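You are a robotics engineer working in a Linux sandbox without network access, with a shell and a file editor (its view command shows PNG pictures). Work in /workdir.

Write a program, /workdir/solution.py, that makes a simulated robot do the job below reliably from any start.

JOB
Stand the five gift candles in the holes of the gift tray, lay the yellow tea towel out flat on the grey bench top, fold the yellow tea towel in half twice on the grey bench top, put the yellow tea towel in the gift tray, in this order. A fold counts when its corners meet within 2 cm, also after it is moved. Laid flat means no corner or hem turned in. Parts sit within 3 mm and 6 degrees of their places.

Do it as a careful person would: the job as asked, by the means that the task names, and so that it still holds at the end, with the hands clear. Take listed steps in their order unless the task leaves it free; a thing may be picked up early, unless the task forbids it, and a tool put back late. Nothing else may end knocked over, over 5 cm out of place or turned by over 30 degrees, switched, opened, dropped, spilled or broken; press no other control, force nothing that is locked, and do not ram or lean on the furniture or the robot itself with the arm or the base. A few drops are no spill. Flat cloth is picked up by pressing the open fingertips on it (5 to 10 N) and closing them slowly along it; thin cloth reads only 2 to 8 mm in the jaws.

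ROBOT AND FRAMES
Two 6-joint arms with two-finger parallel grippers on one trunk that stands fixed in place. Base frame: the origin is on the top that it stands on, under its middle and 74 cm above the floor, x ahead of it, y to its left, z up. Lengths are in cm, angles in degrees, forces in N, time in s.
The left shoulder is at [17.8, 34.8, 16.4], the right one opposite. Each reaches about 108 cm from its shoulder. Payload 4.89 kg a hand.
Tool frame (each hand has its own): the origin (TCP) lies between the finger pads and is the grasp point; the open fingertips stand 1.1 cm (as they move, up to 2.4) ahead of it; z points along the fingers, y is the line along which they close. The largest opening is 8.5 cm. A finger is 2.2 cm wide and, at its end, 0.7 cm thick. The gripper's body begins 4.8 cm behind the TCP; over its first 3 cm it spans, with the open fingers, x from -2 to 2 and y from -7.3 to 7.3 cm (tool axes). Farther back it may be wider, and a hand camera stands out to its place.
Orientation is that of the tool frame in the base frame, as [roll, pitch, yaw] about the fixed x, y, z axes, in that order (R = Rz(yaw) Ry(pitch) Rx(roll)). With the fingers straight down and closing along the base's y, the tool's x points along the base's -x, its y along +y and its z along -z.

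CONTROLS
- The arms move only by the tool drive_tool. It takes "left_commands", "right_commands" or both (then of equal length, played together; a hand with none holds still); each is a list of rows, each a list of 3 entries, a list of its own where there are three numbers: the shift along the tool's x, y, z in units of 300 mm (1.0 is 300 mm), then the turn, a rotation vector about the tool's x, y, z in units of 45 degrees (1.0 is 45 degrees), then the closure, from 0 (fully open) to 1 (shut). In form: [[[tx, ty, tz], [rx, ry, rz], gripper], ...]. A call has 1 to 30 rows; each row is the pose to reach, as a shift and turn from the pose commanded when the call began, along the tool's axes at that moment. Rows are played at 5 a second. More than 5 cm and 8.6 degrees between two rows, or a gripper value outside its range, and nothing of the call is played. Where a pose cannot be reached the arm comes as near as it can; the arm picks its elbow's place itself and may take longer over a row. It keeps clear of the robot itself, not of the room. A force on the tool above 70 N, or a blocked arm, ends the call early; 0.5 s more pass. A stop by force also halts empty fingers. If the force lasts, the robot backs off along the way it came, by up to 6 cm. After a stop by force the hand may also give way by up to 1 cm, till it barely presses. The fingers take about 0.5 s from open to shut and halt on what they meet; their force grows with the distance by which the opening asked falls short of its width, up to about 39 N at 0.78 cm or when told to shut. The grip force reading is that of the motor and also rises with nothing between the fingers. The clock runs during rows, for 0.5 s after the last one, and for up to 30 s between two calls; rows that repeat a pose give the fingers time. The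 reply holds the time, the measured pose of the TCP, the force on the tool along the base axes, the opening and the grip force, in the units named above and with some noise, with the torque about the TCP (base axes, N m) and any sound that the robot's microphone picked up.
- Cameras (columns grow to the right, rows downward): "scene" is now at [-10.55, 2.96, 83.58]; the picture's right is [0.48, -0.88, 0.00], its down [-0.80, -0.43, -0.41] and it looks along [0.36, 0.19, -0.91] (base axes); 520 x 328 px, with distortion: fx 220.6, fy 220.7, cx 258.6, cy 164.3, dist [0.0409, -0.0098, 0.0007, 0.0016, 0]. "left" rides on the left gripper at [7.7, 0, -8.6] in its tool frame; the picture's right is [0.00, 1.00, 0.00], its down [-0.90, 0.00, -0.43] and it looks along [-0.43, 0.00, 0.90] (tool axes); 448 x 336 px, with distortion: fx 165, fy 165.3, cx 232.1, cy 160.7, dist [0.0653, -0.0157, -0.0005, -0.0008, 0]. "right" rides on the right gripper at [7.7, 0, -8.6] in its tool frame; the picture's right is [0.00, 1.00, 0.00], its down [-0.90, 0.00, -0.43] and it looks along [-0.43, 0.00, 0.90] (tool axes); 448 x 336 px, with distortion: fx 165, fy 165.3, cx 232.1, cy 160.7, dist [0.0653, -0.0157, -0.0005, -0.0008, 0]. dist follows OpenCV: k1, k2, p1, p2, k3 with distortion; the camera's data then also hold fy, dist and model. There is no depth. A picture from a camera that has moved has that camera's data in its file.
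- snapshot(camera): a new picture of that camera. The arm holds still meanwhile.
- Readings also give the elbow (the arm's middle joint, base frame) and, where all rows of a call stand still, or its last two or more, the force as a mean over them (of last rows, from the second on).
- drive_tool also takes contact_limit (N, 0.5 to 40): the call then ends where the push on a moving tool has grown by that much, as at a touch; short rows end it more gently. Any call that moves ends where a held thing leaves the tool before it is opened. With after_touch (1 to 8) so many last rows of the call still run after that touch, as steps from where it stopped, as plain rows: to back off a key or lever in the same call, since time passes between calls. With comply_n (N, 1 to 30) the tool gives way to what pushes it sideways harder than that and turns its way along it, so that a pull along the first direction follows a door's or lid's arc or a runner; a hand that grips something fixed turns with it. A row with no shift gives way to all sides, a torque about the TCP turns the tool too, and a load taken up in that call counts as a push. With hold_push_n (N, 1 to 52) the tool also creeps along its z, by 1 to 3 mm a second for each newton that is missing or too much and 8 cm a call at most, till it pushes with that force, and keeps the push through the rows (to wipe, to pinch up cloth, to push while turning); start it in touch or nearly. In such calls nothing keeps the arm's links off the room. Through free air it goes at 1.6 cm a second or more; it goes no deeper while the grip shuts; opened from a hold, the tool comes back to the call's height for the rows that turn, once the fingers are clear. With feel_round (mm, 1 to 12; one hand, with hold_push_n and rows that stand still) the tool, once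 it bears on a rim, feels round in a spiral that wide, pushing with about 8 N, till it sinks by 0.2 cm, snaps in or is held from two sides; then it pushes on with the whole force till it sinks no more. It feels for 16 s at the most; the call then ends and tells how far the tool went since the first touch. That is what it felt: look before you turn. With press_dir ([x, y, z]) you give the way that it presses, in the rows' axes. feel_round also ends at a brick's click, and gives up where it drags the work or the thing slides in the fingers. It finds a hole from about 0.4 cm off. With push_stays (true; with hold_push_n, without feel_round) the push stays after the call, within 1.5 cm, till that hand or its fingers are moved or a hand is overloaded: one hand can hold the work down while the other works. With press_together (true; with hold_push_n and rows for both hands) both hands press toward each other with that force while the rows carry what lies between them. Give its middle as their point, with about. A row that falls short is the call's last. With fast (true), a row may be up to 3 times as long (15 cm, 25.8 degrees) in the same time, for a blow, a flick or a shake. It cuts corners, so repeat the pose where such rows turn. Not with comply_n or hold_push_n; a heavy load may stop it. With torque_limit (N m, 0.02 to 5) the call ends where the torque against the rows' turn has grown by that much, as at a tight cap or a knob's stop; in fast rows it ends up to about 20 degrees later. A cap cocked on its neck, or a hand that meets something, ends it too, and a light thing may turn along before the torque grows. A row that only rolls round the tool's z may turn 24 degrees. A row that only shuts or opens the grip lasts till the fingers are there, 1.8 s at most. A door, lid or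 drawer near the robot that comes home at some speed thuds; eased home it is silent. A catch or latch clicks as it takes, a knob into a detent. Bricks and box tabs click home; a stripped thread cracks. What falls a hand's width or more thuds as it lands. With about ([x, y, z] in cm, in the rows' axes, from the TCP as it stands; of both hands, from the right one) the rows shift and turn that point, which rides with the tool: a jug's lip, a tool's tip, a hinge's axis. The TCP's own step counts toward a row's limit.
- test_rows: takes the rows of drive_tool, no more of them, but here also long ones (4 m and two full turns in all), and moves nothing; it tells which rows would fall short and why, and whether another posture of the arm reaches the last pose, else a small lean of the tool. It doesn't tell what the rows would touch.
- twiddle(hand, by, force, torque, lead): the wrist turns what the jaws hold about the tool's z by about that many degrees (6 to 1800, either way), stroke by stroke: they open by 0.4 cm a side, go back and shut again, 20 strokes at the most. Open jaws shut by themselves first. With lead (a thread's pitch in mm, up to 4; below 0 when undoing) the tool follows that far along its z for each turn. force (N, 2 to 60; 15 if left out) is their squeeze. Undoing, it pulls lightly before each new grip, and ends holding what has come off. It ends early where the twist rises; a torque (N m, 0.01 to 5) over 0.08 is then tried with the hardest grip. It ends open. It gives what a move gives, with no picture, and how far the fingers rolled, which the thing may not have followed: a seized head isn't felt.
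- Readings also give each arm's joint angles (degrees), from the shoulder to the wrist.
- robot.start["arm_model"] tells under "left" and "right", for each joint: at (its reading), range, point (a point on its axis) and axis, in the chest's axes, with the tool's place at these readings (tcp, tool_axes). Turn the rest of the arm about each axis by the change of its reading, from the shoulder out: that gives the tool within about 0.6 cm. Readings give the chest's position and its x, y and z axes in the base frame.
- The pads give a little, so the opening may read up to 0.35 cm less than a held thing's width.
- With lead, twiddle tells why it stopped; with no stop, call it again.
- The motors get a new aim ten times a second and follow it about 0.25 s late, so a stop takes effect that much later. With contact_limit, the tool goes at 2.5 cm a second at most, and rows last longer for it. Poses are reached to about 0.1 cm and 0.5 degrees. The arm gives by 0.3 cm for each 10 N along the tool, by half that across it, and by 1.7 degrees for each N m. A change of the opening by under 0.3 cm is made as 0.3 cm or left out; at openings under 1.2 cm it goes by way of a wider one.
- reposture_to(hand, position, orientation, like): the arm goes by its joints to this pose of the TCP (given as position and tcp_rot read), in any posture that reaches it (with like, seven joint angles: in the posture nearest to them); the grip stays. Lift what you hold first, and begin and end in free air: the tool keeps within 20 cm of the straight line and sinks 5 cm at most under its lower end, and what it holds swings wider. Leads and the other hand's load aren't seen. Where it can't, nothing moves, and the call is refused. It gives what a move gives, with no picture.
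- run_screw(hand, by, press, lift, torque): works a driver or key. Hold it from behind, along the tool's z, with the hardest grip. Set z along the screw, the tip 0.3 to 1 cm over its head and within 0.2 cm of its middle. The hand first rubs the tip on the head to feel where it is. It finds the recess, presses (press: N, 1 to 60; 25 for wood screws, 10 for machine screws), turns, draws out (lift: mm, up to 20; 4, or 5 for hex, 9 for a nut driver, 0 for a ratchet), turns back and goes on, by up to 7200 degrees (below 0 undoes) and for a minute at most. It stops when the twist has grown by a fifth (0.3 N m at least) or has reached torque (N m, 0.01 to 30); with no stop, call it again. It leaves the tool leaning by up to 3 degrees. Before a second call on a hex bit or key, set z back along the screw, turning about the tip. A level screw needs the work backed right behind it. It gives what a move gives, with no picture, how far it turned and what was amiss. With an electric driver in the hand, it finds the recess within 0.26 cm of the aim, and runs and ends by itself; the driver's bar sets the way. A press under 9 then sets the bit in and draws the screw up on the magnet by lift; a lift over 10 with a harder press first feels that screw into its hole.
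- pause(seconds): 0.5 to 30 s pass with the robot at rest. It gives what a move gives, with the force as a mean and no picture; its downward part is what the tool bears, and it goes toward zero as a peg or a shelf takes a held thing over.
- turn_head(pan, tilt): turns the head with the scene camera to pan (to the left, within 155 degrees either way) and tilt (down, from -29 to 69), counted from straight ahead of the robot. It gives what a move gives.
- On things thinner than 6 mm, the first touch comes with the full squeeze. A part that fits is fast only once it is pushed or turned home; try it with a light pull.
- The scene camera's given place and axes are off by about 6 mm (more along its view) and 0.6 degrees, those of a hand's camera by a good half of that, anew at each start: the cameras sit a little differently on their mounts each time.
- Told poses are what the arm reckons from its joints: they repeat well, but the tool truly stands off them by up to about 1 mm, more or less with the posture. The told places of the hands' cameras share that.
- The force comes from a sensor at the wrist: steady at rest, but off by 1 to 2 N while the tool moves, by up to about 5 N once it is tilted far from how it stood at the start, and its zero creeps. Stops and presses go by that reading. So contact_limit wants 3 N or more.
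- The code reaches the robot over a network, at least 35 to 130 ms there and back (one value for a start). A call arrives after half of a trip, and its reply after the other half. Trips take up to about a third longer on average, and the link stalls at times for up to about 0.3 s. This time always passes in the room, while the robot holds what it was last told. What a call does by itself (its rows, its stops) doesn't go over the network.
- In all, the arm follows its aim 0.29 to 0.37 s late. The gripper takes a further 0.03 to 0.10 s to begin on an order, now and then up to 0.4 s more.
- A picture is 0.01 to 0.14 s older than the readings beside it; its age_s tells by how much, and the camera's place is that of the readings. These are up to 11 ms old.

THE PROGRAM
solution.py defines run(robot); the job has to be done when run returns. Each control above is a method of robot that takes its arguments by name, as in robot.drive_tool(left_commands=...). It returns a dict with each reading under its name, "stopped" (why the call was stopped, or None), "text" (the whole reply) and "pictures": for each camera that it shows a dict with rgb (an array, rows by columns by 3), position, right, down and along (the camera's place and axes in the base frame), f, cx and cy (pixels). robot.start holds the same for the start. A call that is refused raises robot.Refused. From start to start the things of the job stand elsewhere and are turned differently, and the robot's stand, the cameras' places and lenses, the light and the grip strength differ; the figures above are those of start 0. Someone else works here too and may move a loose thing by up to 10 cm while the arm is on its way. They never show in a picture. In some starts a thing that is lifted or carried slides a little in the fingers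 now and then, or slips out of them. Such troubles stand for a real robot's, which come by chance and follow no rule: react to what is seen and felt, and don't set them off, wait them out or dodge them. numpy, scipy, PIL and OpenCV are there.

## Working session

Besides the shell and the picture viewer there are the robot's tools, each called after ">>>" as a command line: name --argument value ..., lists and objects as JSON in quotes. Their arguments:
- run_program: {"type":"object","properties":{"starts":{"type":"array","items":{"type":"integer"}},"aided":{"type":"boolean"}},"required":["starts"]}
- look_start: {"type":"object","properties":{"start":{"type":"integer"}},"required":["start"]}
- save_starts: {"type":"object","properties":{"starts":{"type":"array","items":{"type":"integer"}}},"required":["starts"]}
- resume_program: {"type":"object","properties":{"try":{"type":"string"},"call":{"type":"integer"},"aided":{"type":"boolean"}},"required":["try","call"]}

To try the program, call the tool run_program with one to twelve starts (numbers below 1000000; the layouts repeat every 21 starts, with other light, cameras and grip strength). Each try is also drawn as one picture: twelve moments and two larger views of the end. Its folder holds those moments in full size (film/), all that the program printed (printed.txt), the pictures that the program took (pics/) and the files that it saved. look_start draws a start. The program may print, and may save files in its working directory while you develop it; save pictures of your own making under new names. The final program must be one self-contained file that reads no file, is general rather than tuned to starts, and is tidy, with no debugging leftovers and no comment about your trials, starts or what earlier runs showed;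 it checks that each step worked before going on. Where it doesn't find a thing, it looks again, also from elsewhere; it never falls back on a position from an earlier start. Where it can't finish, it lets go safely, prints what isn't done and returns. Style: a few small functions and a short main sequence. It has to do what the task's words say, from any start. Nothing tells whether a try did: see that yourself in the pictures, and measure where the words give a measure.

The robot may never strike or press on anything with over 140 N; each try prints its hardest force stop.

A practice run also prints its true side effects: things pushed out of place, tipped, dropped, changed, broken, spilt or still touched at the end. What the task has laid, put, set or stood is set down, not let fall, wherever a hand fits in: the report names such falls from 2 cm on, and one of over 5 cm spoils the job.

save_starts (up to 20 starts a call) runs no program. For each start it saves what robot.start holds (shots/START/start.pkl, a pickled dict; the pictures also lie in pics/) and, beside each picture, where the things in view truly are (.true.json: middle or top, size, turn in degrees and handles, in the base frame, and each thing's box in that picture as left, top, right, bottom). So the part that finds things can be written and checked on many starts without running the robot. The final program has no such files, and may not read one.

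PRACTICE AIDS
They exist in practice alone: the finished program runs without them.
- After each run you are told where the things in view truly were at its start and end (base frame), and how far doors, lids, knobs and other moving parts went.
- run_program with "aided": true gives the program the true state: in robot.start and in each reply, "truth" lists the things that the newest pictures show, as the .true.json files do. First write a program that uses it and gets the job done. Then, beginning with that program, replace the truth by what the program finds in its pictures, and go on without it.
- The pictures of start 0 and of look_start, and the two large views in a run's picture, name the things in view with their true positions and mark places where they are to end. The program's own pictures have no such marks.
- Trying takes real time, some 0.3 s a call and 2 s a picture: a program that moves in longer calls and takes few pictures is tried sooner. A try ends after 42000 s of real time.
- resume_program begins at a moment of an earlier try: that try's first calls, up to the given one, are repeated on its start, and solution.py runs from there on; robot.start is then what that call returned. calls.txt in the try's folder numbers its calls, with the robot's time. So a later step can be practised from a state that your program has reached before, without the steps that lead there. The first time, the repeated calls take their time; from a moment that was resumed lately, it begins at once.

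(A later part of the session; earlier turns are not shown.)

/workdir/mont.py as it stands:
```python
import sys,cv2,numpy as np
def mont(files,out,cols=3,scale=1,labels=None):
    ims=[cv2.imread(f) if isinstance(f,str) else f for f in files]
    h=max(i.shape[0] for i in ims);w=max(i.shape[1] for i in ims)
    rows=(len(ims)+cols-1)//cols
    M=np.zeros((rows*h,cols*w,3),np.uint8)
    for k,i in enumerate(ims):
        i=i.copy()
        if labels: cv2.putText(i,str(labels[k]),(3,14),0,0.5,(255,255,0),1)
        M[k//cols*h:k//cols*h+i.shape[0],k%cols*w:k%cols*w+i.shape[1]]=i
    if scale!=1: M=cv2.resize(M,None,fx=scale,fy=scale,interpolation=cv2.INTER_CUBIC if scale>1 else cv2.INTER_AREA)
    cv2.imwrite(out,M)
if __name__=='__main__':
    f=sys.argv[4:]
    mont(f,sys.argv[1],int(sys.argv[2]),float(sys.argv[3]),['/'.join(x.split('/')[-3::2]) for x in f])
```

View /workdir/v/a.png

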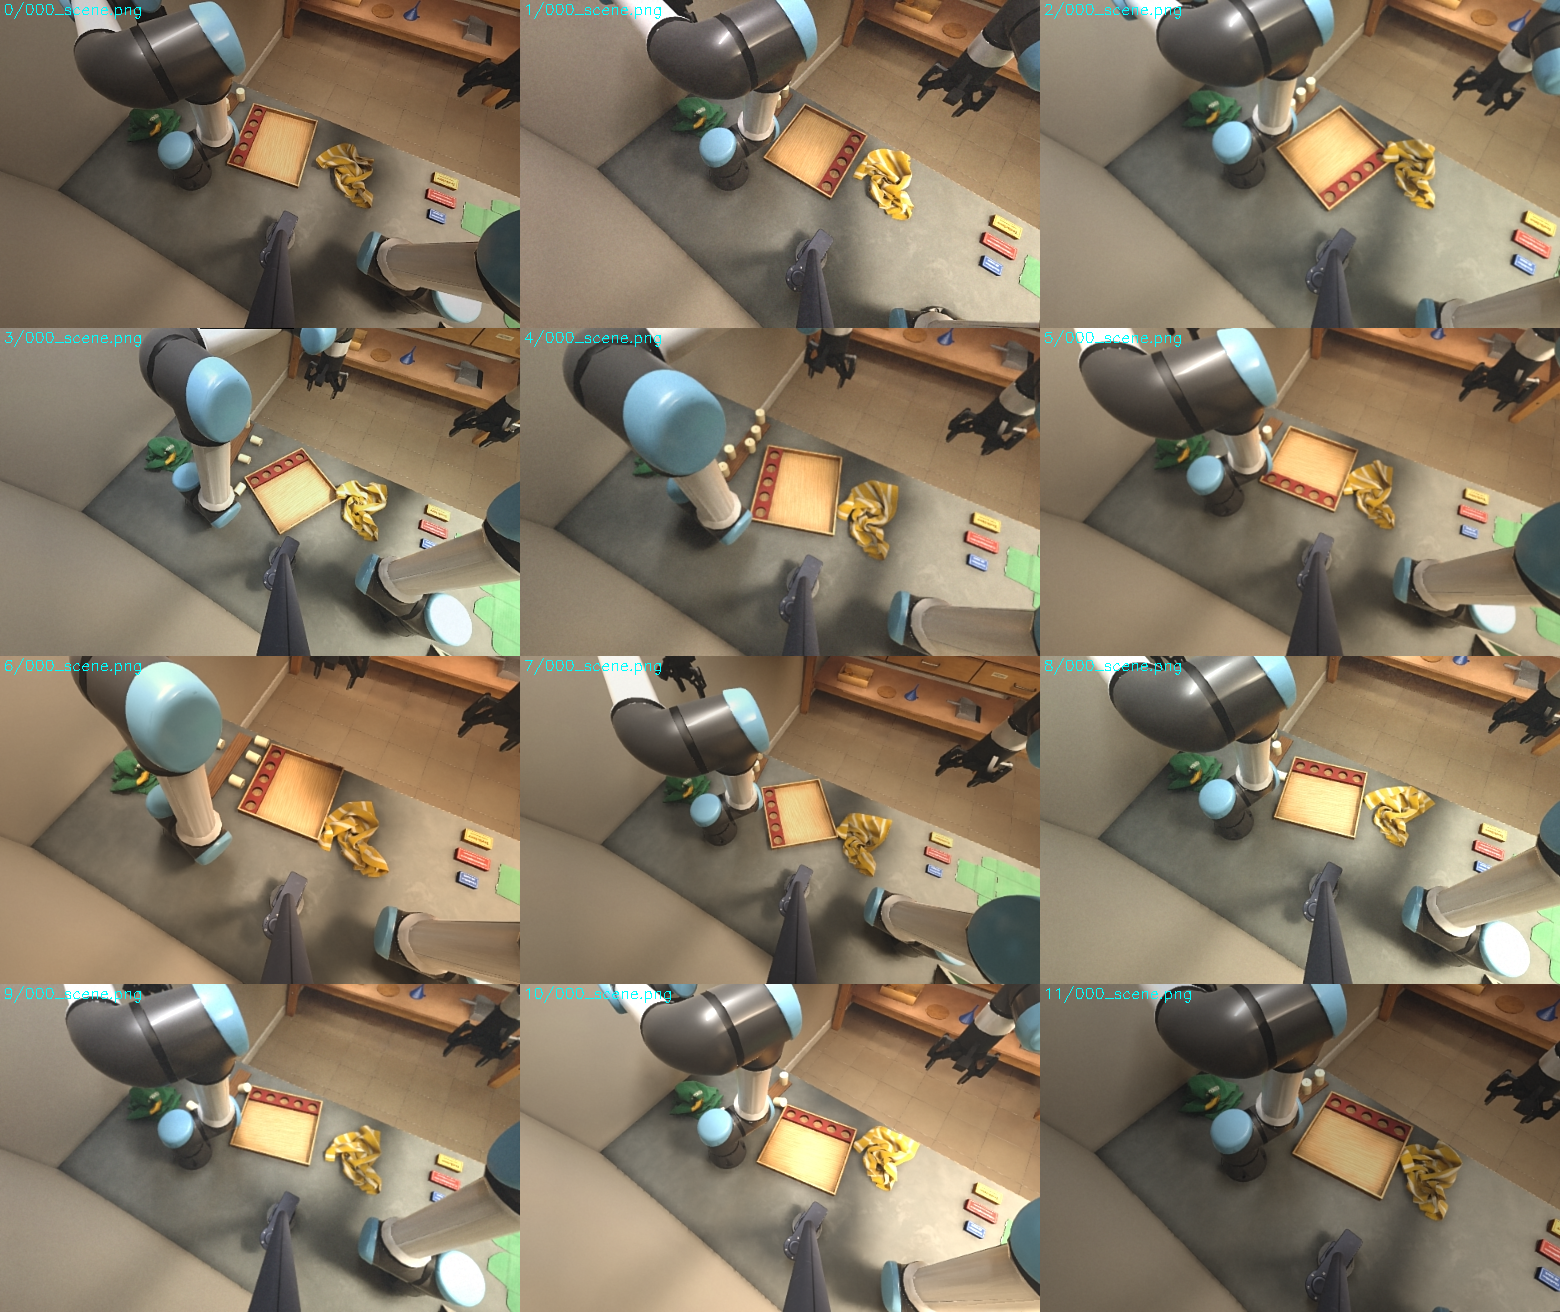

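View /workdir/v/b.png

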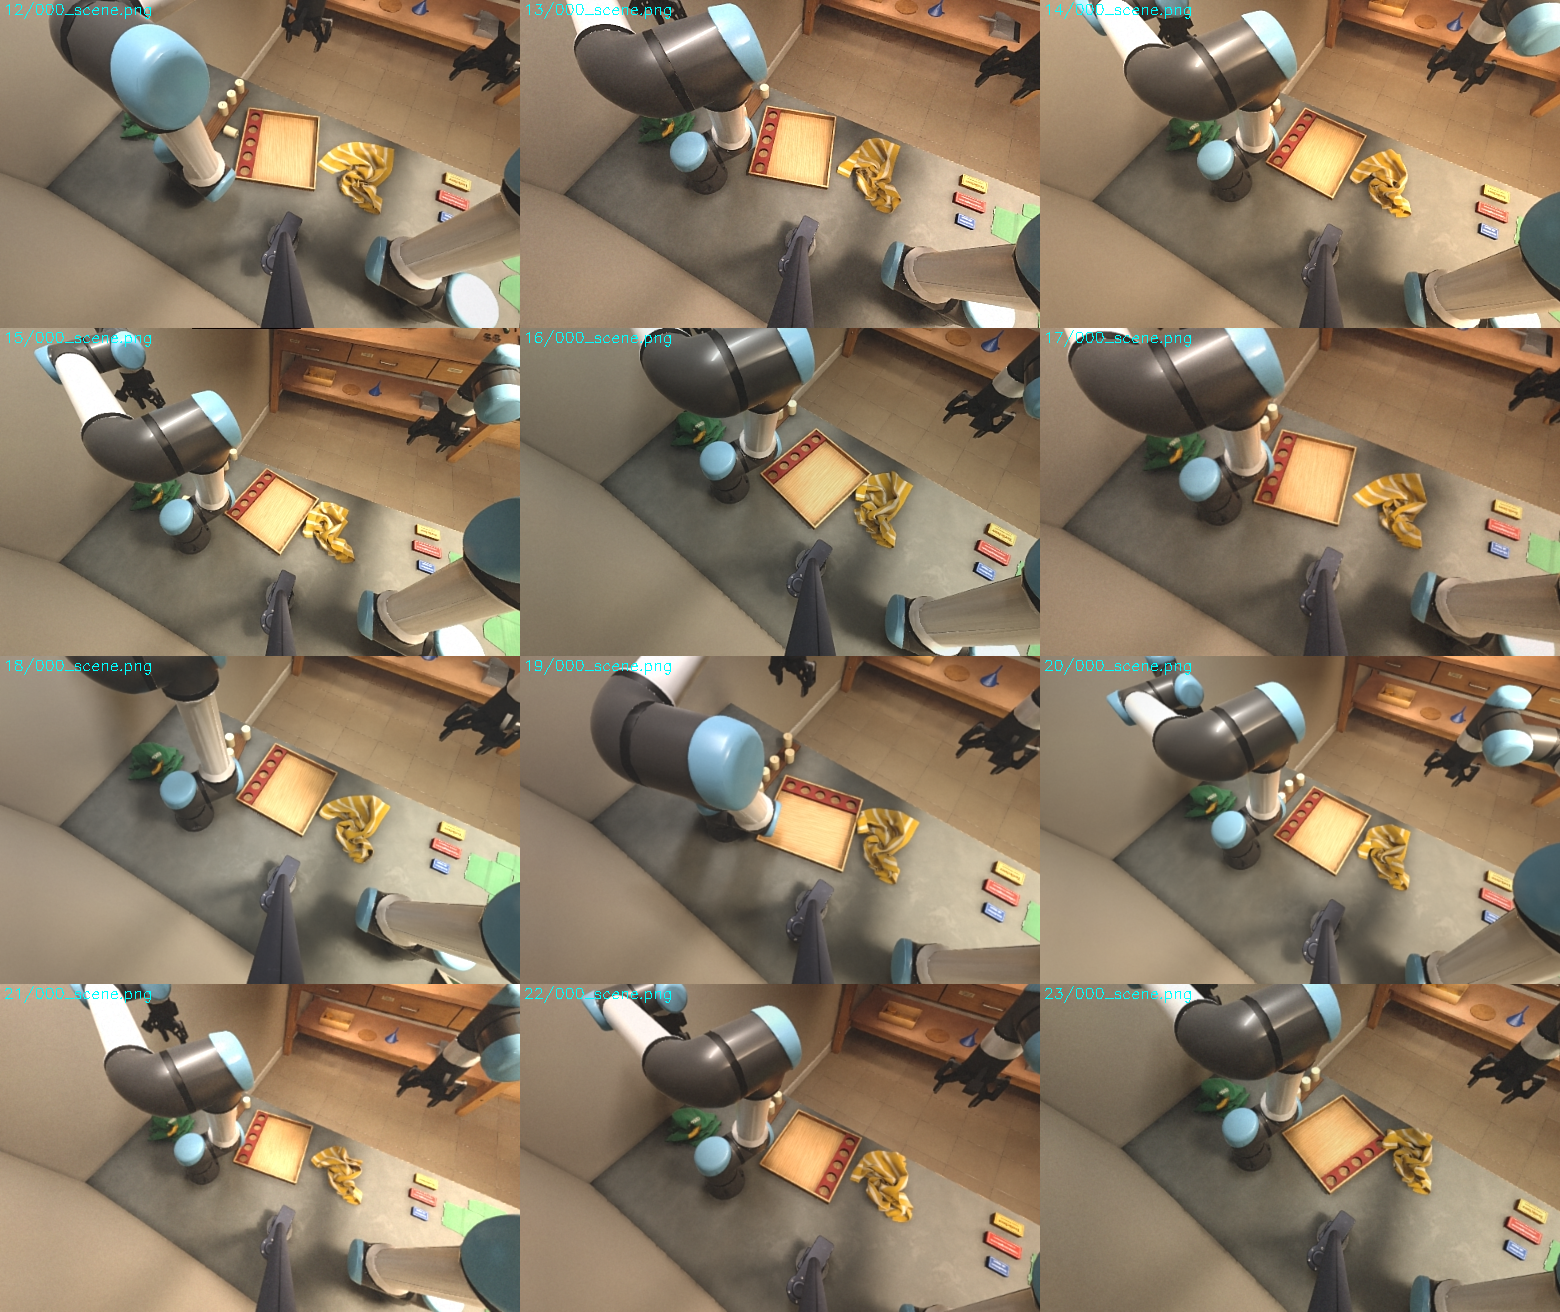

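```bash
cd /workdir; mkdir -p src; cat > src/lib0.py <<'E'
import pickle, json, time
import cv2
import numpy as np
from scipy.spatial.transform import Rotation as Rot

def down(yaw=0.0, lean=0.0):
    """fingers down; yaw 0: closing along y, camera toward the robot. lean>0: fingers point away from the camera side."""
    return Rot.from_euler('z', yaw, degrees=True).as_matrix() @ Rot.from_euler('y', -lean, degrees=True).as_matrix() @ np.diag([-1., 1, -1])

class Bot:
    def __init__(s, robot):
        s.r = robot; s.last = robot.start; s.n = 0
        s.grip = {h: (0.0 if s.last[h + '_width'] > 8 else 1.0) for h in ('left', 'right')}
    def pose(s, h):
        return np.array(s.last[h + '_position'], float), Rot.from_euler('xyz', s.last[h + '_tcp_rot'], degrees=True).as_matrix()
    def move(s, step=4.0, turn=8.0, hold=0, rows=1, **kw):
        """left=(p,R,g) or list of them"""
        goals = {h: kw.pop(h) for h in ('left', 'right') if h in kw}
        goals = {h: (g if isinstance(g, list) else [g]) for h, g in goals.items()}
        cur = {h: (*s.pose(h), s.grip[h]) for h in goals}
        path = {h: [] for h in goals}
        for k in range(len(next(iter(goals.values())))):
            nxt = {h: tuple(c if v is None else (np.array(v, float)) for c, v in zip(cur[h], goals[h][k])) for h in goals}
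            rv = {h: Rot.from_matrix(cur[h][1].T @ nxt[h][1]).as_rotvec() for h in goals}
            n = max(rows, *[int(np.ceil(max(np.linalg.norm(nxt[h][0] - cur[h][0]) / step, np.degrees(np.linalg.norm(rv[h])) / turn))) for h in goals])
            for h in goals:
                for t in np.arange(1, n + 1) / n:
                    path[h].append((cur[h][0] + t * (nxt[h][0] - cur[h][0]), cur[h][1] @ Rot.from_rotvec(t * rv[h]).as_matrix(), float(cur[h][2] + t * (nxt[h][2] - cur[h][2]))))
            cur = nxt
        for h in goals: path[h] += [path[h][-1]] * hold
        ref = {h: s.pose(h) for h in goals}
        N = len(next(iter(path.values())))
        for i in range(0, N, 30):
            args = {}
            for h in goals:
                p0, R0 = ref[h]; part = path[h][i:i + 30]
                args[h + '_commands'] = [[(R0.T @ (p - p0) / 30).tolist(), (Rot.from_matrix(R0.T @ R).as_rotvec(degrees=True) / 45).tolist(), min(1.0, max(0.0, g))] for p, R, g in part]
                ref[h] = part[-1][:2]; s.grip[h] = part[-1][2]
            s.last = s.r.drive_tool(**args, **kw)
            if s.last['stopped']:
                print('stopped:', s.last['stopped']); break
        return s.last
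    def snap(s, cam, tag=''):
        r = s.r.snapshot(camera=cam)
        pic = r['pictures'][cam]
        pickle.dump({k: v for k, v in r.items()}, open(f'snap{s.n:03d}_{cam}_{tag}.pkl', 'wb')); s.n += 1
        s.truth = r.get('truth')
        return pic
    def show(s, h, tag=''):
        L = s.last
        print(tag, 't', L['time'], h, L[h + '_position'], L[h + '_tcp_rot'], 'F', L[h + '_wrist_force'], 'w', L[h + '_width'], L[h + '_grip_force'], 'q', L[h + '_joint angles'])
E
cat > src/e1.py <<'E'
def run(robot):
    b = Bot(robot)
    print([m for m in dir(robot) if not m.startswith('_')])
    t=time.time()
    b.move(left=([35, 46, 28], down(0,-25), 0), right=([35,-20,30], down(0,-25), 0)); print(b.last['text']); print(list(b.last['pictures']), time.time()-t)
    b.snap('left'); print(b.truth); b.snap('right'); print(time.time()-t)
    b.move(left=([45, 46, 15], down(0,-25), 0), right=([42,-15,16], down(0,-25), 0)); b.show('left'); b.show('right')
    b.snap('left'); b.snap('right')
    b.move(left=([42, 22, 20], down(0,-25), 0), right=([45,-50,30], down(0,0), 0)); b.show('left'); b.show('right')
    b.snap('left'); b.snap('right')
    r=robot.turn_head(pan=-15,tilt=60); print(r['text'], list(r['pictures']))
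    b.snap('scene'); print(b.truth)
    b.move(left=([20, 48, 15], down(0,0), 0)); b.show('left'); print(b.last['text'])
    b.snap('left');print(time.time()-t)
E
cat src/lib0.py src/e1.py > solution.py
```

```text
(no output)
```

>>> run_program --starts '[9]' --aided true

```text
start 9: the program ran to its end; ended at 11 s after 13 calls; force stops 0; side effects: none; picture: runs/004_start9/film.png
truly, at the start (base frame, cm): gift tray middle [33.4, 17.9, 1.5], turned 13.0 degrees; gift candle middle [38.5, 52.5, 1.9], turned 4.0 degrees; gift candle middle [41.4, 38.8, 3.1], turned 169.0 degrees; gift candle middle [28.2, 37.3, 1.9], turned -177.0 degrees; gift candle middle [30.1, 46.8, 3.5], turned 93.0 degrees; gift candle middle [22.8, 53.2, 1.9], turned -8.0 degrees; yellow tea towel middle [33.7, -16.8, 2.0], its own corners [[23.5, -23.9, 0.1], [28.8, -15.7, 0.1], [29.3, -8.9, 0.8], [51.0, -20.7, 0.1]], 23% lying open; grey bench top top [15.7, -10.4, 0.0], turned -90.0 degrees; gift tray top [30.6, 17.2, 0.5], turned 13.0 degrees; green t-shirt middle [15.7, 69.3, 3.6], its own corners (two of the hem, then the upper outer ends) [[23.6, 69.0, 0.3], [16.1, 67.1, 0.2], [13.8, 79.3, 0.1], [21.6, 62.2, 0.3]], the middle of its top edge [6.3, 74.6, 0.2], 18% lying open; candle board middle [35.5, 44.2, 0.5], turned 90.0 degrees; tealight pack middle [49.2, -46.8, 1.0], turned 93.0 degrees; birthday candle pack middle [41.4, -46.8, 0.9], turned 93.0 degrees
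truly, at the end (base frame, cm): gift tray middle [33.4, 17.9, 1.5], turned 13.0 degrees; gift candle middle [38.5, 52.5, 1.9], turned 4.0 degrees; gift candle middle [41.4, 38.8, 3.1], turned 169.0 degrees; gift candle middle [28.2, 37.3, 1.9], turned -177.0 degrees; gift candle middle [30.1, 46.8, 3.5], turned 93.0 degrees; gift candle middle [22.8, 53.2, 1.9], turned -8.0 degrees; yellow tea towel middle [33.7, -16.8, 2.0], its own corners [[23.5, -23.9, 0.1], [28.8, -15.7, 0.1], [29.3, -8.9, 0.8], [51.0, -20.7, 0.1]], 23% lying open; grey bench top top [15.7, -10.4, 0.0], turned -90.0 degrees; gift tray top [30.6, 17.2, 0.5], turned 13.0 degrees; candle board middle [35.5, 44.2, 0.5], turned 90.0 degrees; tealight pack middle [49.2, -46.8, 1.0], turned 93.0 degrees; birthday candle pack middle [41.4, -46.8, 0.9], turned 93.0 degrees; matchbox middle [33.8, -46.8, 0.8], turned 93.0 degrees; green mailer right inner wall middle [39.5, -58.6, 0.2], turned to 0.0 degrees (shut 90.0, open 0.0); green mailer right wall top middle [39.5, -62.1, 0.2], turned to 0.0 degrees (shut 90.0, open 0.0); green mailer right outer wall middle [39.5, -65.7, 0.2], turned to -0.0 degrees (shut 90.0, open 0.0)
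truly, parts that move: green mailer right back ear turns from 90 (shut) to 0 (open) degrees: 0 at the start, 0 to 0 on the way, 0 at the end; green mailer right lid wing turns from 90 (shut) to 0 (open) degrees: 0 at the start, 0 to 0 on the way, 0 at the end; green mailer right inner wall turns from 90 (shut) to 0 (open) degrees: 0 at the start, 0 to 0 on the way, 0 at the end; green mailer right wall top turns from 90 (shut) to 0 (open) degrees: 0 at the start, 0 to 0 on the way, 0 at the end; green mailer right outer wall turns from 90 (shut) to 0 (open) degrees: -0 at the start, -0 to -0 on the way, -0 at the end
'top': [30.6, 17.2, 0.5], 'size': [23.0, 30.8], 'yaw': 13.0}, {'name': 'tealight pack', 'centre': [49.2, -46.8, 1.0], 'size': [8.2, 4.2, 1.9], 'yaw': 93.0, 'tilt': 0, 'foot_top_z': [0.0, 1.9]}, {'name': 'birthday candle pack', 'centre': [41.4, -46.8, 0.9], 'size': [9.5, 4.0, 1.7], 'yaw': 93.0, 'tilt': 0, 'foot_top_z': [0.0, 1.7]}, {'name': 'candle board', 'centre': [35.5, 44.2, 0.5], 'size': [6.6, 32.0, 0.9], 'yaw': 90.0, 'tilt': 0, 'foot_top_z': [0.0, 0.9]}, {'name': 'matchbox', 'centre': [33.8, -46.8, 0.8], 'size': [5.3, 3.6, 1.6], 'yaw': 93.0, 'tilt': 0, 'foot_top_z': [0.0, 1.6]}, {'name': 'green mailer right inner wall', 'centre': [39.5, -58.6, 0.2], 'handles': [[39.5, -56.2, 0.2]], 'moves': 'turns', 'axis': [1.0, 0.0, 0.0], 'pivot': [39.5, -61.8, 0.2], 'now': 0.0, 'shut_open': [90.0, 0.0]}, {'name': 'green mailer right wall top', 'centre': [39.5, -62.1, 0.2], 'moves': 'turns', 'axis': [1.0, 0.0, 0.0], 'pivot': [39.5, -62.5, 0.2], 'now': 0.0, 'shut_open': [90.0, 0.0]}, {'name': 'green mailer right outer wall', 'centre': [39.5, -65.7, 0.2], 'moves': 'turns', 'axis': [1.0, 0.0, 0.0], 'pivot': [39.5, -69.0, 0.2], 'now': -0.0, 'shut_open': [90.0, 0.0]}]
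stopped: stopped in row 8 (left hand): the arm was blocked; the commanded pose is now the measured one
 t 10.7 left [27.27, 39.55, 16.51] [-179.4, -7.8, 179.9] F [1.2, 0.4, 0.0] w 8.52 0.0 q [-27.8, -40.9, 0.0, 140.9, 92.8, 93.1, -27.7]
time: 10.7
left_position: [27.27, 39.55, 16.51]
left_tcp_rot: [-179.4, -7.8, 179.9]
left_wrist_force: [1.2, 0.4, 0.0]
left_torque: [-0.06, 0.18, -0.01]
left_width: 8.52
left_grip_force: 0.0
left_joint angles: [-27.8, -40.9, 0.0, 140.9, 92.8, 93.1, -27.7]
left_elbow: [-18.3, 28.4, 48.5]
left hand out of reach, approached as far as the arm can: row 8 (row 8: the arm would meet the robot's body; short by 3.2 cm and 2.0 degrees)
right_position: [45.0, -50.05, 29.84]
right_tcp_rot: [179.7, 0.0, 179.8]
right_wrist_force: [0.2, 0.0, 0.2]
right_torque: [-0.01, 0.03, -0.02]
right_width: 8.52
right_grip_force: 0.1
right_joint angles: [-31.5, -15.8, 0.0, 110.5, 94.6, 89.8, -31.3]
right_elbow: [-3.49, -35.41, 57.3]
left joints allow a turn about the tool's z of: [140.0, -200.0]
the left forearm leant on something, up to 105 N
chest position: [-0.0, 0.0, 16.41]
chest axes: [[1.0, 0.0001, 0.0], [-0.0001, 1.0, 0.0], [0.0, 0.0, 1.0]]
head pan, tilt: [-15.0, 60.1]
stops so far: 1
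stopped in row 8 (left hand): the arm was blocked; the commanded pose is now the measured one
10.262987613677979
```

```bash
cd /workdir/runs/004_start9; ls . pics film; cat calls.txt | cut -c1-200; head -c 2500 printed.txt; cd /workdir; python3 mont.py v/a.png 3 1.3 runs/004_start9/pics/0*[1-9]_*.png runs/004_start9/pics/010*.png 2>&1 | tail -1
```

```text
.:
calls.txt
film
film.png
pics
printed.txt
snap000_left_.pkl
snap001_right_.pkl
snap002_left_.pkl
snap003_right_.pkl
snap004_left_.pkl
snap005_right_.pkl
snap006_scene_.pkl
snap007_left_.pkl
solution.py

film:
00_0s.png
01_0s.png
02_7s.png
03_7s.png
04_7s.png
05_7s.png
06_9s.png
07_9s.png
08_9s.png
09_9s.png
10_11s.png
11_11s.png

pics:
000_left.json
000_left.png
000_right.json
000_right.png
000_scene.json
000_scene.png
002_left.json
002_left.png
003_right.json
003_right.png
005_left.json
005_left.png
006_right.json
006_right.png
009_left.json
009_left.png
010_right.json
010_right.png
012_scene.json
012_scene.png
014_left.json
014_left.png
1 2.3 s drive_tool
2 2.3 s snapshot
3 2.4 s snapshot
4 4.1 s drive_tool
5 4.1 s snapshot
6 4.2 s snapshot
7 6.9 s drive_tool
8 6.9 s snapshot
9 7.0 s snapshot
10 8.6 s turn_head
11 8.6 s snapshot
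12 10.7 s drive_tool
13 10.8 s snapshot
['Refused', 'start']
time: 2.3
left_position: [34.92, 46.01, 28.02]
left_tcp_rot: [179.7, -25.0, -180.0]
left_wrist_force: [1.4, -0.2, 0.6]
left_torque: [0.01, 0.18, -0.02]
left_width: 8.52
left_grip_force: 0.1
left_joint angles: [-25.6, -15.4, 0.0, 110.6, 72.6, 100.8, -23.5]
left_elbow: [-3.9, 36.5, 57.4]
right_position: [34.94, -20.06, 30.01]
right_tcp_rot: [-179.9, -24.8, -180.0]
right_wrist_force: [-0.3, -0.7, 2.2]
right_torque: [0.08, -0.16, -0.03]
right_width: 8.52
right_grip_force: 0.1
right_joint angles: [12.0, -7.3, 0.0, 100.9, 69.3, 85.1, 10.8]
right_elbow: [0.51, -42.4, 58.6]
left joints allow a turn about the tool's z of: [150.0, -190.0]
right joints allow a turn about the tool's z of: [160.0, -180.0]
chest position: [-0.0, 0.0, 16.41]
chest axes: [[1.0, 0.0, 0.0], [0.0, 1.0, 0.0], [0.0, 0.0, 1.0]]
head pan, tilt: [28.5, 66.9]
[] 1.566587209701538
[{'name': 'gift tray', 'centre': [33.4, 17.9, 1.5], 'size': [30.0, 32.0, 3.0], 'yaw': 13.0, 'tilt': 0, 'foot_top_z': [0.0, 3.0]}, {'name': 'gift candle', 'centre': [38.5, 52.5, 1.9], 'size': [3.8, 3.8, 5.2], 'yaw': 4.0, 'tilt': 90, 'foot_top_z': [-0.7, 4.4]}, {'name': 'gift candle', 'centre': [41.4, 38.8, 3.1], 'size': [3.8, 3.8, 5.2], 'yaw': 169.0, 'tilt': 46, 'foot_top_z': [-0.2, 6.4]}, {'name': 'gift candle', 'centre': [28.2, 37.3, 1.9], 'size': [3.8, 3.8, 5.2], 'yaw': -177.0, 'tilt': 90, 'foot_top_z': [-0.2, 4.0]}, {'name': 'gift candle', 'centre': [30.1, 46.8, 3.5], 'size': [3.8, 3.8, 5.2], 'yaw': 93.0, 'tilt': 0, 'foot_top_z': [0.9, 6.1]}, {'name': 'gift candle', 'centre': [22.8, 53.2, 1.9], 'size': [3.8, 3.8, 5.2], 'yaw': -8.0, 'tilt': 90, 'foot_top_z': [-0.7, 4.4]}, {'name': 'yellow tea towel', 'centre': [33.7, -16.8, 2.0], 'corners': [[51.0, -20.7, 0.1], [40.6, -6.7,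 0.9], [28.1, -5.8, 0.8], [24.8, -27.0, 0.5]], 'top_z': 6.2, 'own_corners': [[23.5, -23.9, 0.1], [28.8, -15.7, 0.1], [29.3, -8.9, 0.8], [51.0, -20.7, 0.1]], 'lies_open': 0.23}, {'name': 'grey bench top', 'top': [15.7, -10.4, 0.0], 'size': [187.3, 78.6], 'yaw': -90.0}, {'name': 'gift tray', 'top': [30.6, 17.2, 0.5], 'size': [23.0, 30.8], 'yaw': 13.0}, {'name': 'candle board', 'centre': [35.5, 44.2, 0.5], 'size': [6.6, 32.0, 0.9], 'yaw': 90.0, 'tilt': 0, 'foot_top_z': [0.0, 0.9]}, {'name': 'green t-shirt', 'centre': [15.7, 69.3, 3.6], 'corners': [[26.4, 62.6, 0.2], [18.9, 78.8, 0.8], [4.5, 75.1, 0.1], [11.7, 61.0, 1.0]], 'top_z': 13.2, 'own_corners': [[23.6, 69.0, 0.3], [16.1, 67.1, 0.2], [13.8, 79.3, 0.1], [21.6, 62.2, 0.3]], 'lies
```

View /workdir/runs/004_start9/film.png

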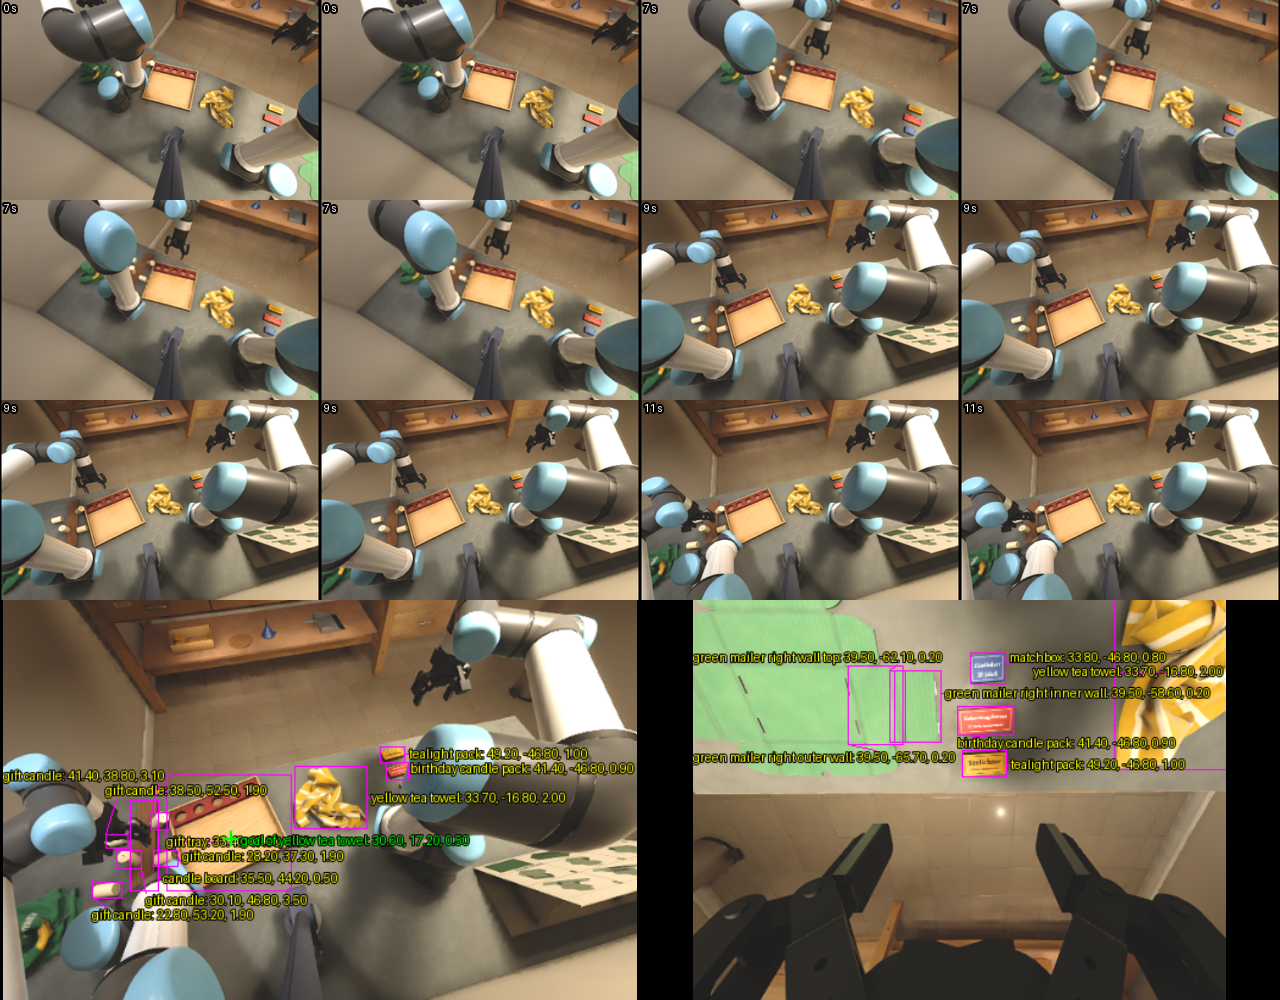

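```bash
cd /workdir; P=runs/004_start9/pics; python3 mont.py v/a.png 2 1.7 $P/002_left.png $P/003_right.png $P/005_left.png $P/006_right.png $P/009_left.png $P/014_left.png
```

```text
(no output)
```

View /workdir/v/a.png

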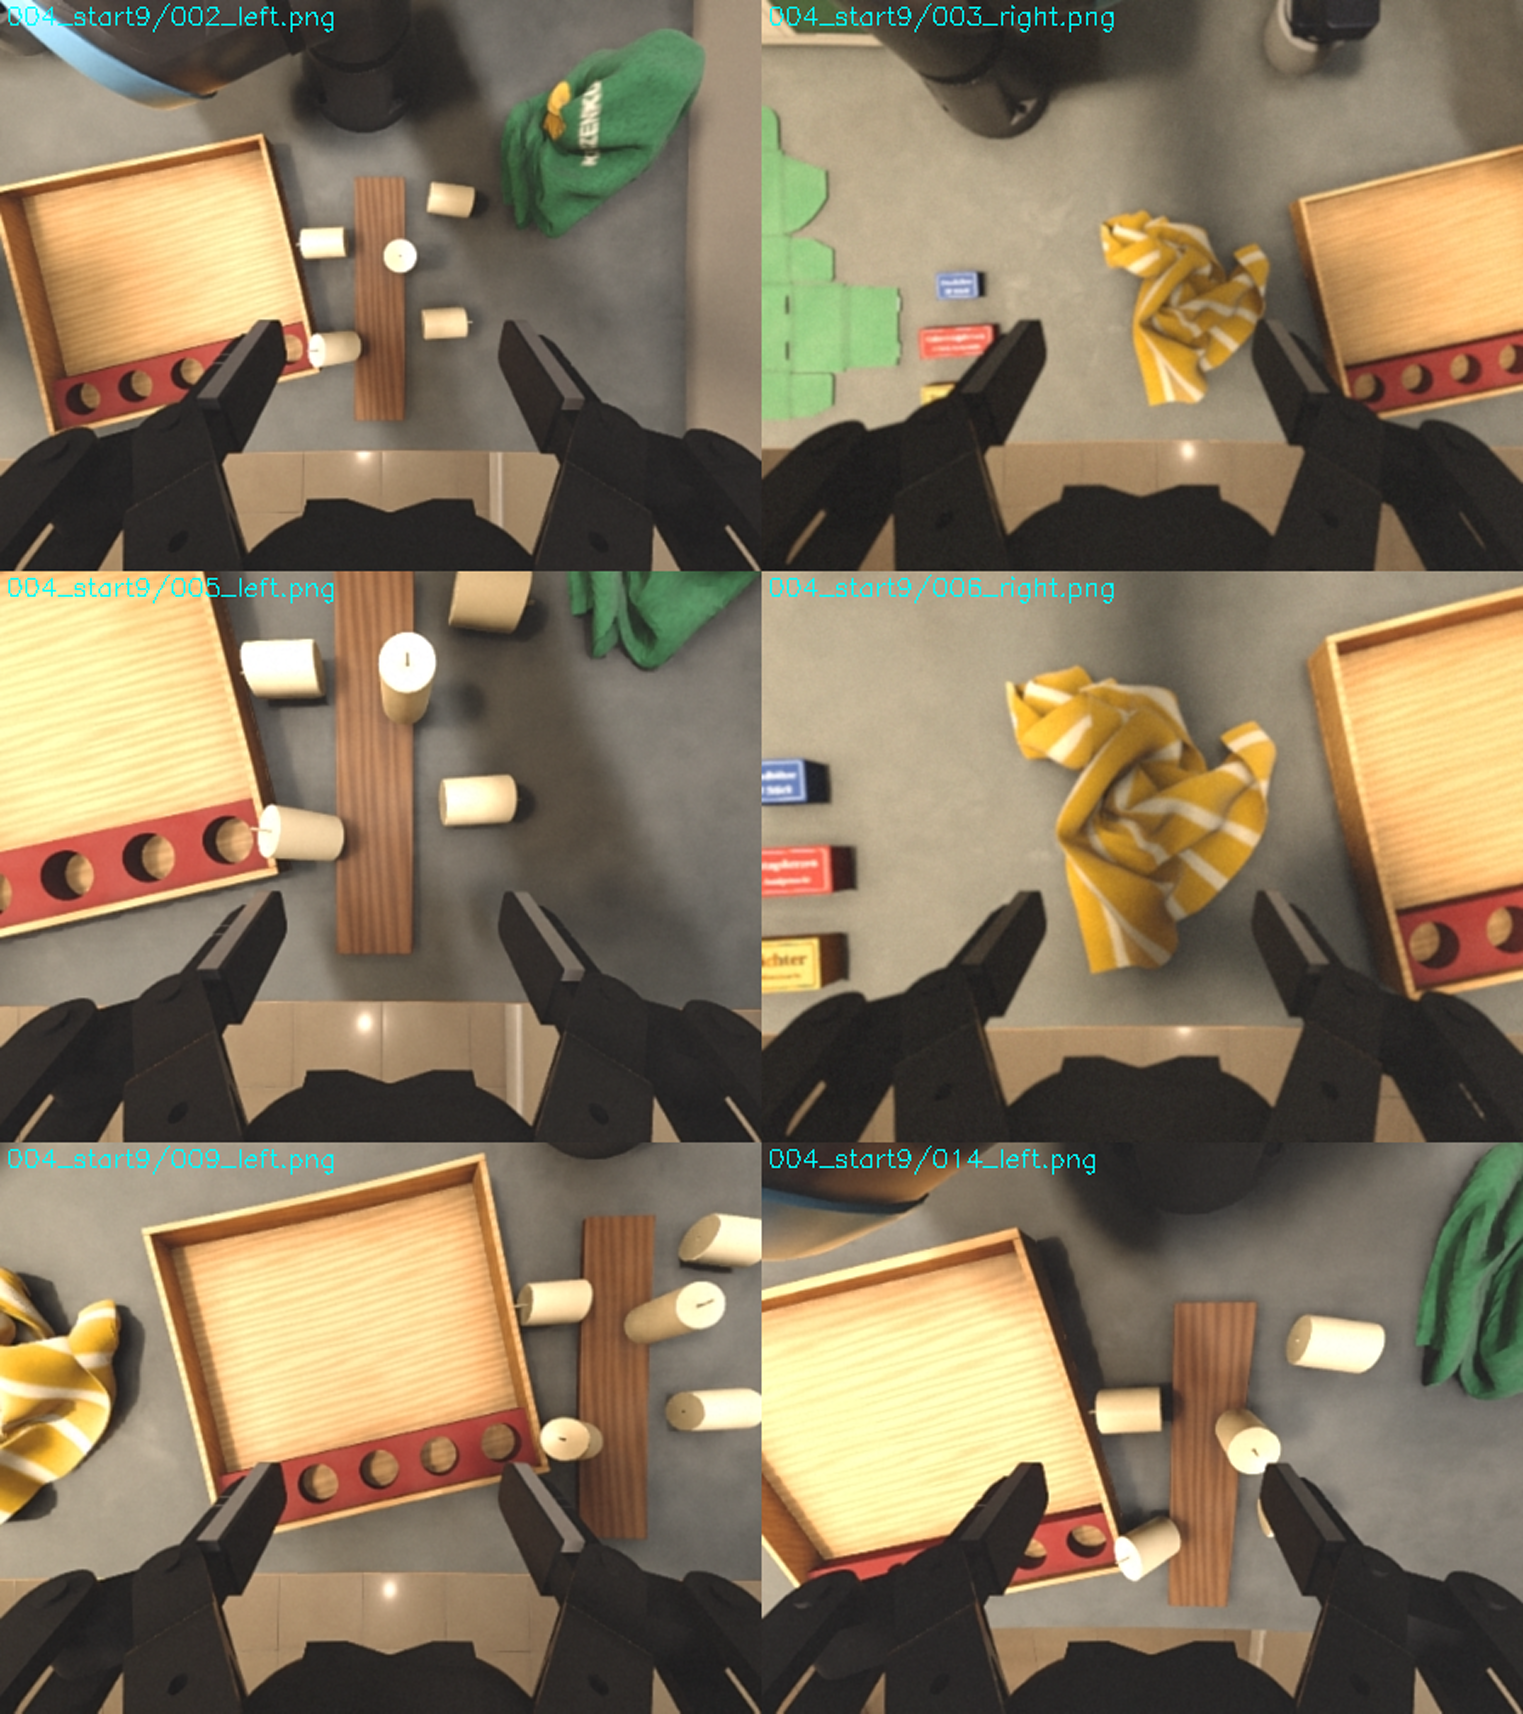

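```bash
cd /workdir; ls; python3 - <<'E'
import pickle,numpy as np
for s in (0,1,3):
    d=pickle.load(open(f'shots/{s}/start.pkl','rb'))
    for h in ('left','right'):
        m=d['arm_model'][h]; print(h,m['at']); print(np.array(m['point']).tolist(),m['tcp']); print(m['axis'])
for s in range(26):
    d=pickle.load(open(f'shots/{s}/start.pkl','rb'))
    print(s,[(k,v['f'],v['cx'],v['cy'],round(v['dist'][0],3)) for k,v in d['pictures'].items()], d['pictures']['scene']['position'])
import json,glob
names={}
for f in glob.glob('shots/*/pics/*.true.json'):
    for t in json.load(open(f))['things']: names[t['name']]=t
for n,t in names.items(): print(n,t.get('centre'),t.get('size'))
E
```

```text
mont.py
pics
runs
shots
solution.py
src
start0
tab.py
v
left [-58.75, -12.92, 0.0, 114.75, 101.79, 90.0, -58.7]
[[6.0, 42.0, 0.0], [17.8, 34.84, 0.0], [17.8, 34.84, 0.0], [1.67, 33.51, 41.43], [21.57, 66.31, 33.39], [32.43, 59.73, 33.39], [37.61, 68.27, 23.38]] [37.61, 68.26, 9.17]
[[0.0, 0.0, -1.0], [-0.8549, 0.5188, 0.0], [0.0, 0.0, 0.0], [-0.8549, 0.5188, 0.0], [0.8549, -0.5188, 0.0], [0.5188, 0.8549, -0.0008], [0.0004, 0.0007, 1.0]]
right [-2.25, -3.5, 0.0, 92.18, 88.7, 90.01, -2.23]
[[6.0, -42.0, 0.0], [6.54, -28.21, 0.0], [6.54, -28.21, 0.0], [3.43, -41.2, 42.42], [42.59, -42.74, 43.33], [43.09, -30.05, 43.33], [53.09, -30.44, 33.33]] [53.09, -30.45, 19.13]
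[[0.0, 0.0, 1.0], [0.0393, 0.9992, 0.0], [0.0, 0.0, 0.0], [0.0393, 0.9992, 0.0], [-0.0393, -0.9992, 0.0], [-0.9992, 0.0393, -0.0004], [0.0004, -0.0002, -1.0]]
left [-74.99, -14.7, 0.0, 109.26, 94.55, 90.0, -75.02]
[[6.0, 42.0, 0.0], [19.33, 38.43, 0.0], [19.33, 38.43, 0.0], [3.88, 31.4, 41.11], [14.0, 69.15, 37.99], [26.27, 65.86, 37.99], [28.86, 75.51, 27.99]] [28.86, 75.51, 13.79]
[[0.0, 0.0, -1.0], [-0.9659, 0.259, 0.0], [0.0, 0.0, 0.0], [-0.9659, 0.259, 0.0], [0.9659, -0.259, 0.0], [0.259, 0.9659, -0.0002], [0.0, 0.0002, 1.0]]
right [29.38, 7.84, 0.0, 81.5, 89.41, 90.01, 29.46]
[[6.0, -42.0, 0.0], [-0.77, -29.97, 0.0], [-0.77, -29.97, 0.0], [10.71, -38.54, 42.11], [44.87, -19.32, 42.56], [38.64, -8.25, 42.56], [47.36, -3.34, 32.57]] [47.38, -3.33, 18.36]
[[0.0, 0.0, 1.0], [-0.4906, 0.8714, 0.0], [0.0, 0.0, 0.0], [-0.4906, 0.8714, 0.0], [0.4906, -0.8714, 0.0], [-0.8714, -0.4906, -0.0012], [0.0012, 0.0004, -1.0]]
left [12.99, 10.85, 0.0, 87.5, 98.35, 89.98, 12.96]
[[6.0, 42.0, 0.0], [2.9, 28.55, 0.0], [2.9, 28.55, 0.0], [13.63, 39.52, 41.74], [51.43, 30.8, 36.05], [48.57, 18.43, 36.05], [58.31, 16.17, 26.05]] [58.31, 16.17, 11.85]
[[0.0, 0.0, -1.0], [0.2248, 0.9744, 0.0], [0.0, 0.0, 0.0], [0.2248, 0.9744, 0.0], [-0.2248, -0.9744, 0.0], [0.9744, -0.2248, 0.0001], [0.0, 0.0003, 1.0]]
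right [-6.48, 10.36, 0.0, 90.96, 101.33, 89.94, -6.46]
[[6.0, -42.0, 0.0], [7.56, -28.29, 0.0], [7.56, -28.29, 0.0], [13.67, -42.17, 41.81], [51.86, -46.5, 34.12], [53.3, -33.88, 34.12], [63.24, -35.0, 24.12]] [63.24, -34.99, 9.91]
[[0.0, 0.0, 1.0], [0.1128, 0.9936, 0.0], [0.0, 0.0, 0.0], [0.1128, 0.9936, 0.0], [-0.1128, -0.9936, 0.0], [-0.9936, 0.1128, -0.0002], [0.0004, 0.001, -1.0]]
0 [('scene', 220.6, 258.6, 164.3, np.float64(0.041)), ('right', 165.0, 232.1, 160.7, np.float64(0.065)), ('left', 165.0, 232.1, 160.7, np.float64(0.065))] [-10.55   2.96  83.58]
1 [('scene', 230.2, 258.6, 164.3, np.float64(0.041)), ('right', 165.0, 232.1, 160.7, np.float64(0.065)), ('left', 165.0, 232.1, 160.7, np.float64(0.065))] [-10.98   3.93  83.72]
2 [('scene', 244.7, 258.6, 164.3, np.float64(0.041)), ('right', 165.0, 232.1, 160.7, np.float64(0.065)), ('left', 165.0, 232.1, 160.7, np.float64(0.065))] [-10.94   3.82  83.69]
3 [('scene', 202.2, 258.6, 164.3, np.float64(0.041)), ('right', 165.0, 232.1, 160.7, np.float64(0.065)), ('left', 165.0, 232.1, 160.7, np.float64(0.065))] [-10.63   3.12  83.58]
4 [('scene', 242.9, 258.6, 164.3, np.float64(0.041)), ('right', 165.0, 232.1, 160.7, np.float64(0.065)), ('left', 165.0, 232.1, 160.7, np.float64(0.065))] [-10.47   2.93  83.63]
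5 [('scene', 222.3, 258.6, 164.3, np.float64(0.041)), ('right', 165.0, 232.1, 160.7, np.float64(0.065)), ('left', 165.0, 232.1, 160.7, np.float64(0.065))] [-10.58   2.63  83.44]
6 [('scene', 254.7, 258.6, 164.3, np.float64(0.041)), ('right', 165.0, 232.1, 160.7, np.float64(0.065)), ('left', 165.0, 232.1, 160.7, np.float64(0.065))] [-10.58   2.95  83.55]
7 [('scene', 194.0, 258.6, 164.3, np.float64(0.041)), ('right', 165.0, 232.1, 160.7, np.float64(0.065)), ('left', 165.0, 232.1, 160.7, np.float64(0.065))] [-10.49   3.    83.63]
8 [('scene', 222.6, 258.6, 164.3, np.float64(0.041)), ('right', 165.0, 232.1, 160.7, np.float64(0.065)), ('left', 165.0, 232.1, 160.7, np.float64(0.065))] [-10.69   2.84  83.43]
9 [('scene', 221.9, 258.6, 164.3, np.float64(0.041)), ('right', 165.0, 232.1, 160.7, np.float64(0.065)), ('left', 165.0, 232.1, 160.7, np.float64(0.065))] [-10.67   2.89  83.47]
10 [('scene', 218.6, 258.6, 164.3, np.float64(0.041)), ('right', 165.0, 232.1, 160.7, np.float64(0.065)), ('left', 165.0, 232.1, 160.7, np.float64(0.065))] [-10.93   3.65  83.61]
11 [('scene', 267.0, 258.6, 164.3, np.float64(0.041)), ('right', 165.0, 232.1, 160.7, np.float64(0.065)), ('left', 165.0, 232.1, 160.7, np.float64(0.065))] [-10.87   4.23  83.95]
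12 [('scene', 230.8, 258.6, 164.3, np.float64(0.041)), ('right', 165.0, 232.1, 160.7, np.float64(0.065)), ('left', 165.0, 232.1, 160.7, np.float64(0.065))] [-10.55   2.97  83.58]
13 [('scene', 230.3, 258.6, 164.3, np.float64(0.041)), ('right', 165.0, 232.1, 160.7, np.float64(0.065)), ('left', 165.0, 232.1, 160.7, np.float64(0.065))] [-10.53   2.95  83.59]
14 [('scene', 228.6, 258.6, 164.3, np.float64(0.041)), ('right', 165.0, 232.1, 160.7, np.float64(0.065)), ('left', 165.0, 232.1, 160.7, np.float64(0.065))] [-10.26   3.11  83.84]
15 [('scene', 203.9, 258.6, 164.3, np.float64(0.041)), ('right', 165.0, 232.1, 160.7, np.float64(0.065)), ('left', 165.0, 232.1, 160.7, np.float64(0.065))] [-9.55  3.04 84.43]
16 [('scene', 228.8, 258.6, 164.3, np.float64(0.041)), ('right', 165.0, 232.1, 160.7, np.float64(0.065)), ('left', 165.0, 232.1, 160.7, np.float64(0.065))] [-11.19   3.66  83.45]
17 [('scene', 249.5, 258.6, 164.3, np.float64(0.041)), ('right', 165.0, 232.1, 160.7, np.float64(0.065)), ('left', 165.0, 232.1, 160.7, np.float64(0.065))] [-10.43   2.81  83.6 ]
18 [('scene', 224.6, 258.6, 164.3, np.float64(0.041)), ('right', 165.0, 232.1, 160.7, np.float64(0.065)), ('left', 165.0, 232.1, 160.7, np.float64(0.065))] [-10.96   2.88  83.27]
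19 [('scene', 236.3, 258.6, 164.3, np.float64(0.041)), ('right', 165.0, 232.1, 160.7, np.float64(0.065)), ('left', 165.0, 232.1, 160.7, np.float64(0.065))] [-11.05   3.78  83.59]
20 [('scene', 213.1, 258.6, 164.3, np.float64(0.041)), ('right', 165.0, 232.1, 160.7, np.float64(0.065)), ('left', 165.0, 232.1, 160.7, np.float64(0.065))] [-10.05   3.8   84.36]
21 [('scene', 192.8, 258.6, 164.3, np.float64(0.041)), ('right', 165.0, 232.1, 160.7, np.float64(0.065)), ('left', 165.0, 232.1, 160.7, np.float64(0.065))] [-10.25   3.19  83.89]
22 [('scene', 234.5, 258.6, 164.3, np.float64(0.041)), ('right', 165.0, 232.1, 160.7, np.float64(0.065)), ('left', 165.0, 232.1, 160.7, np.float64(0.065))] [-10.3    4.05  84.28]
23 [('scene', 233.7, 258.6, 164.3, np.float64(0.041)), ('right', 165.0, 232.1, 160.7, np.float64(0.065)), ('left', 165.0, 232.1, 160.7, np.float64(0.065))] [-11.05   4.02  83.72]
24 [('scene', 220.0, 258.6, 164.3, np.float64(0.041)), ('right', 165.0, 232.1, 160.7, np.float64(0.065)), ('left', 165.0, 232.1, 160.7, np.float64(0.065))] [-10.58   3.07  83.6 ]
25 [('scene', 264.3, 258.6, 164.3, np.float64(0.041)), ('right', 165.0, 232.1, 160.7, np.float64(0.065)), ('left', 165.0, 232.1, 160.7, np.float64(0.065))] [-10.6    3.    83.56]
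gift tray None [23.0, 30.8]
gift candle [23.9, 46.5, 3.5] [3.8, 3.8, 5.2]
yellow tea towel [39.0, -8.9, 2.1] None
grey bench top None [187.3, 78.6]
tealight pack [49.2, -46.8, 1.0] [8.2, 4.2, 1.9]
birthday candle pack [41.4, -46.8, 0.9] [9.5, 4.0, 1.7]
matchbox [33.8, -46.8, 0.8] [5.3, 3.6, 1.6]
green mailer right inner wall [39.5, -58.6, 0.2] None
green mailer right front ear [48.6, -66.7, 0.2] None
green mailer right wall top [39.5, -62.1, 0.2] None
green t-shirt [15.7, 69.3, 3.6] None
candle board [36.4, 46.8, 0.5] [6.6, 32.0, 0.9]
```

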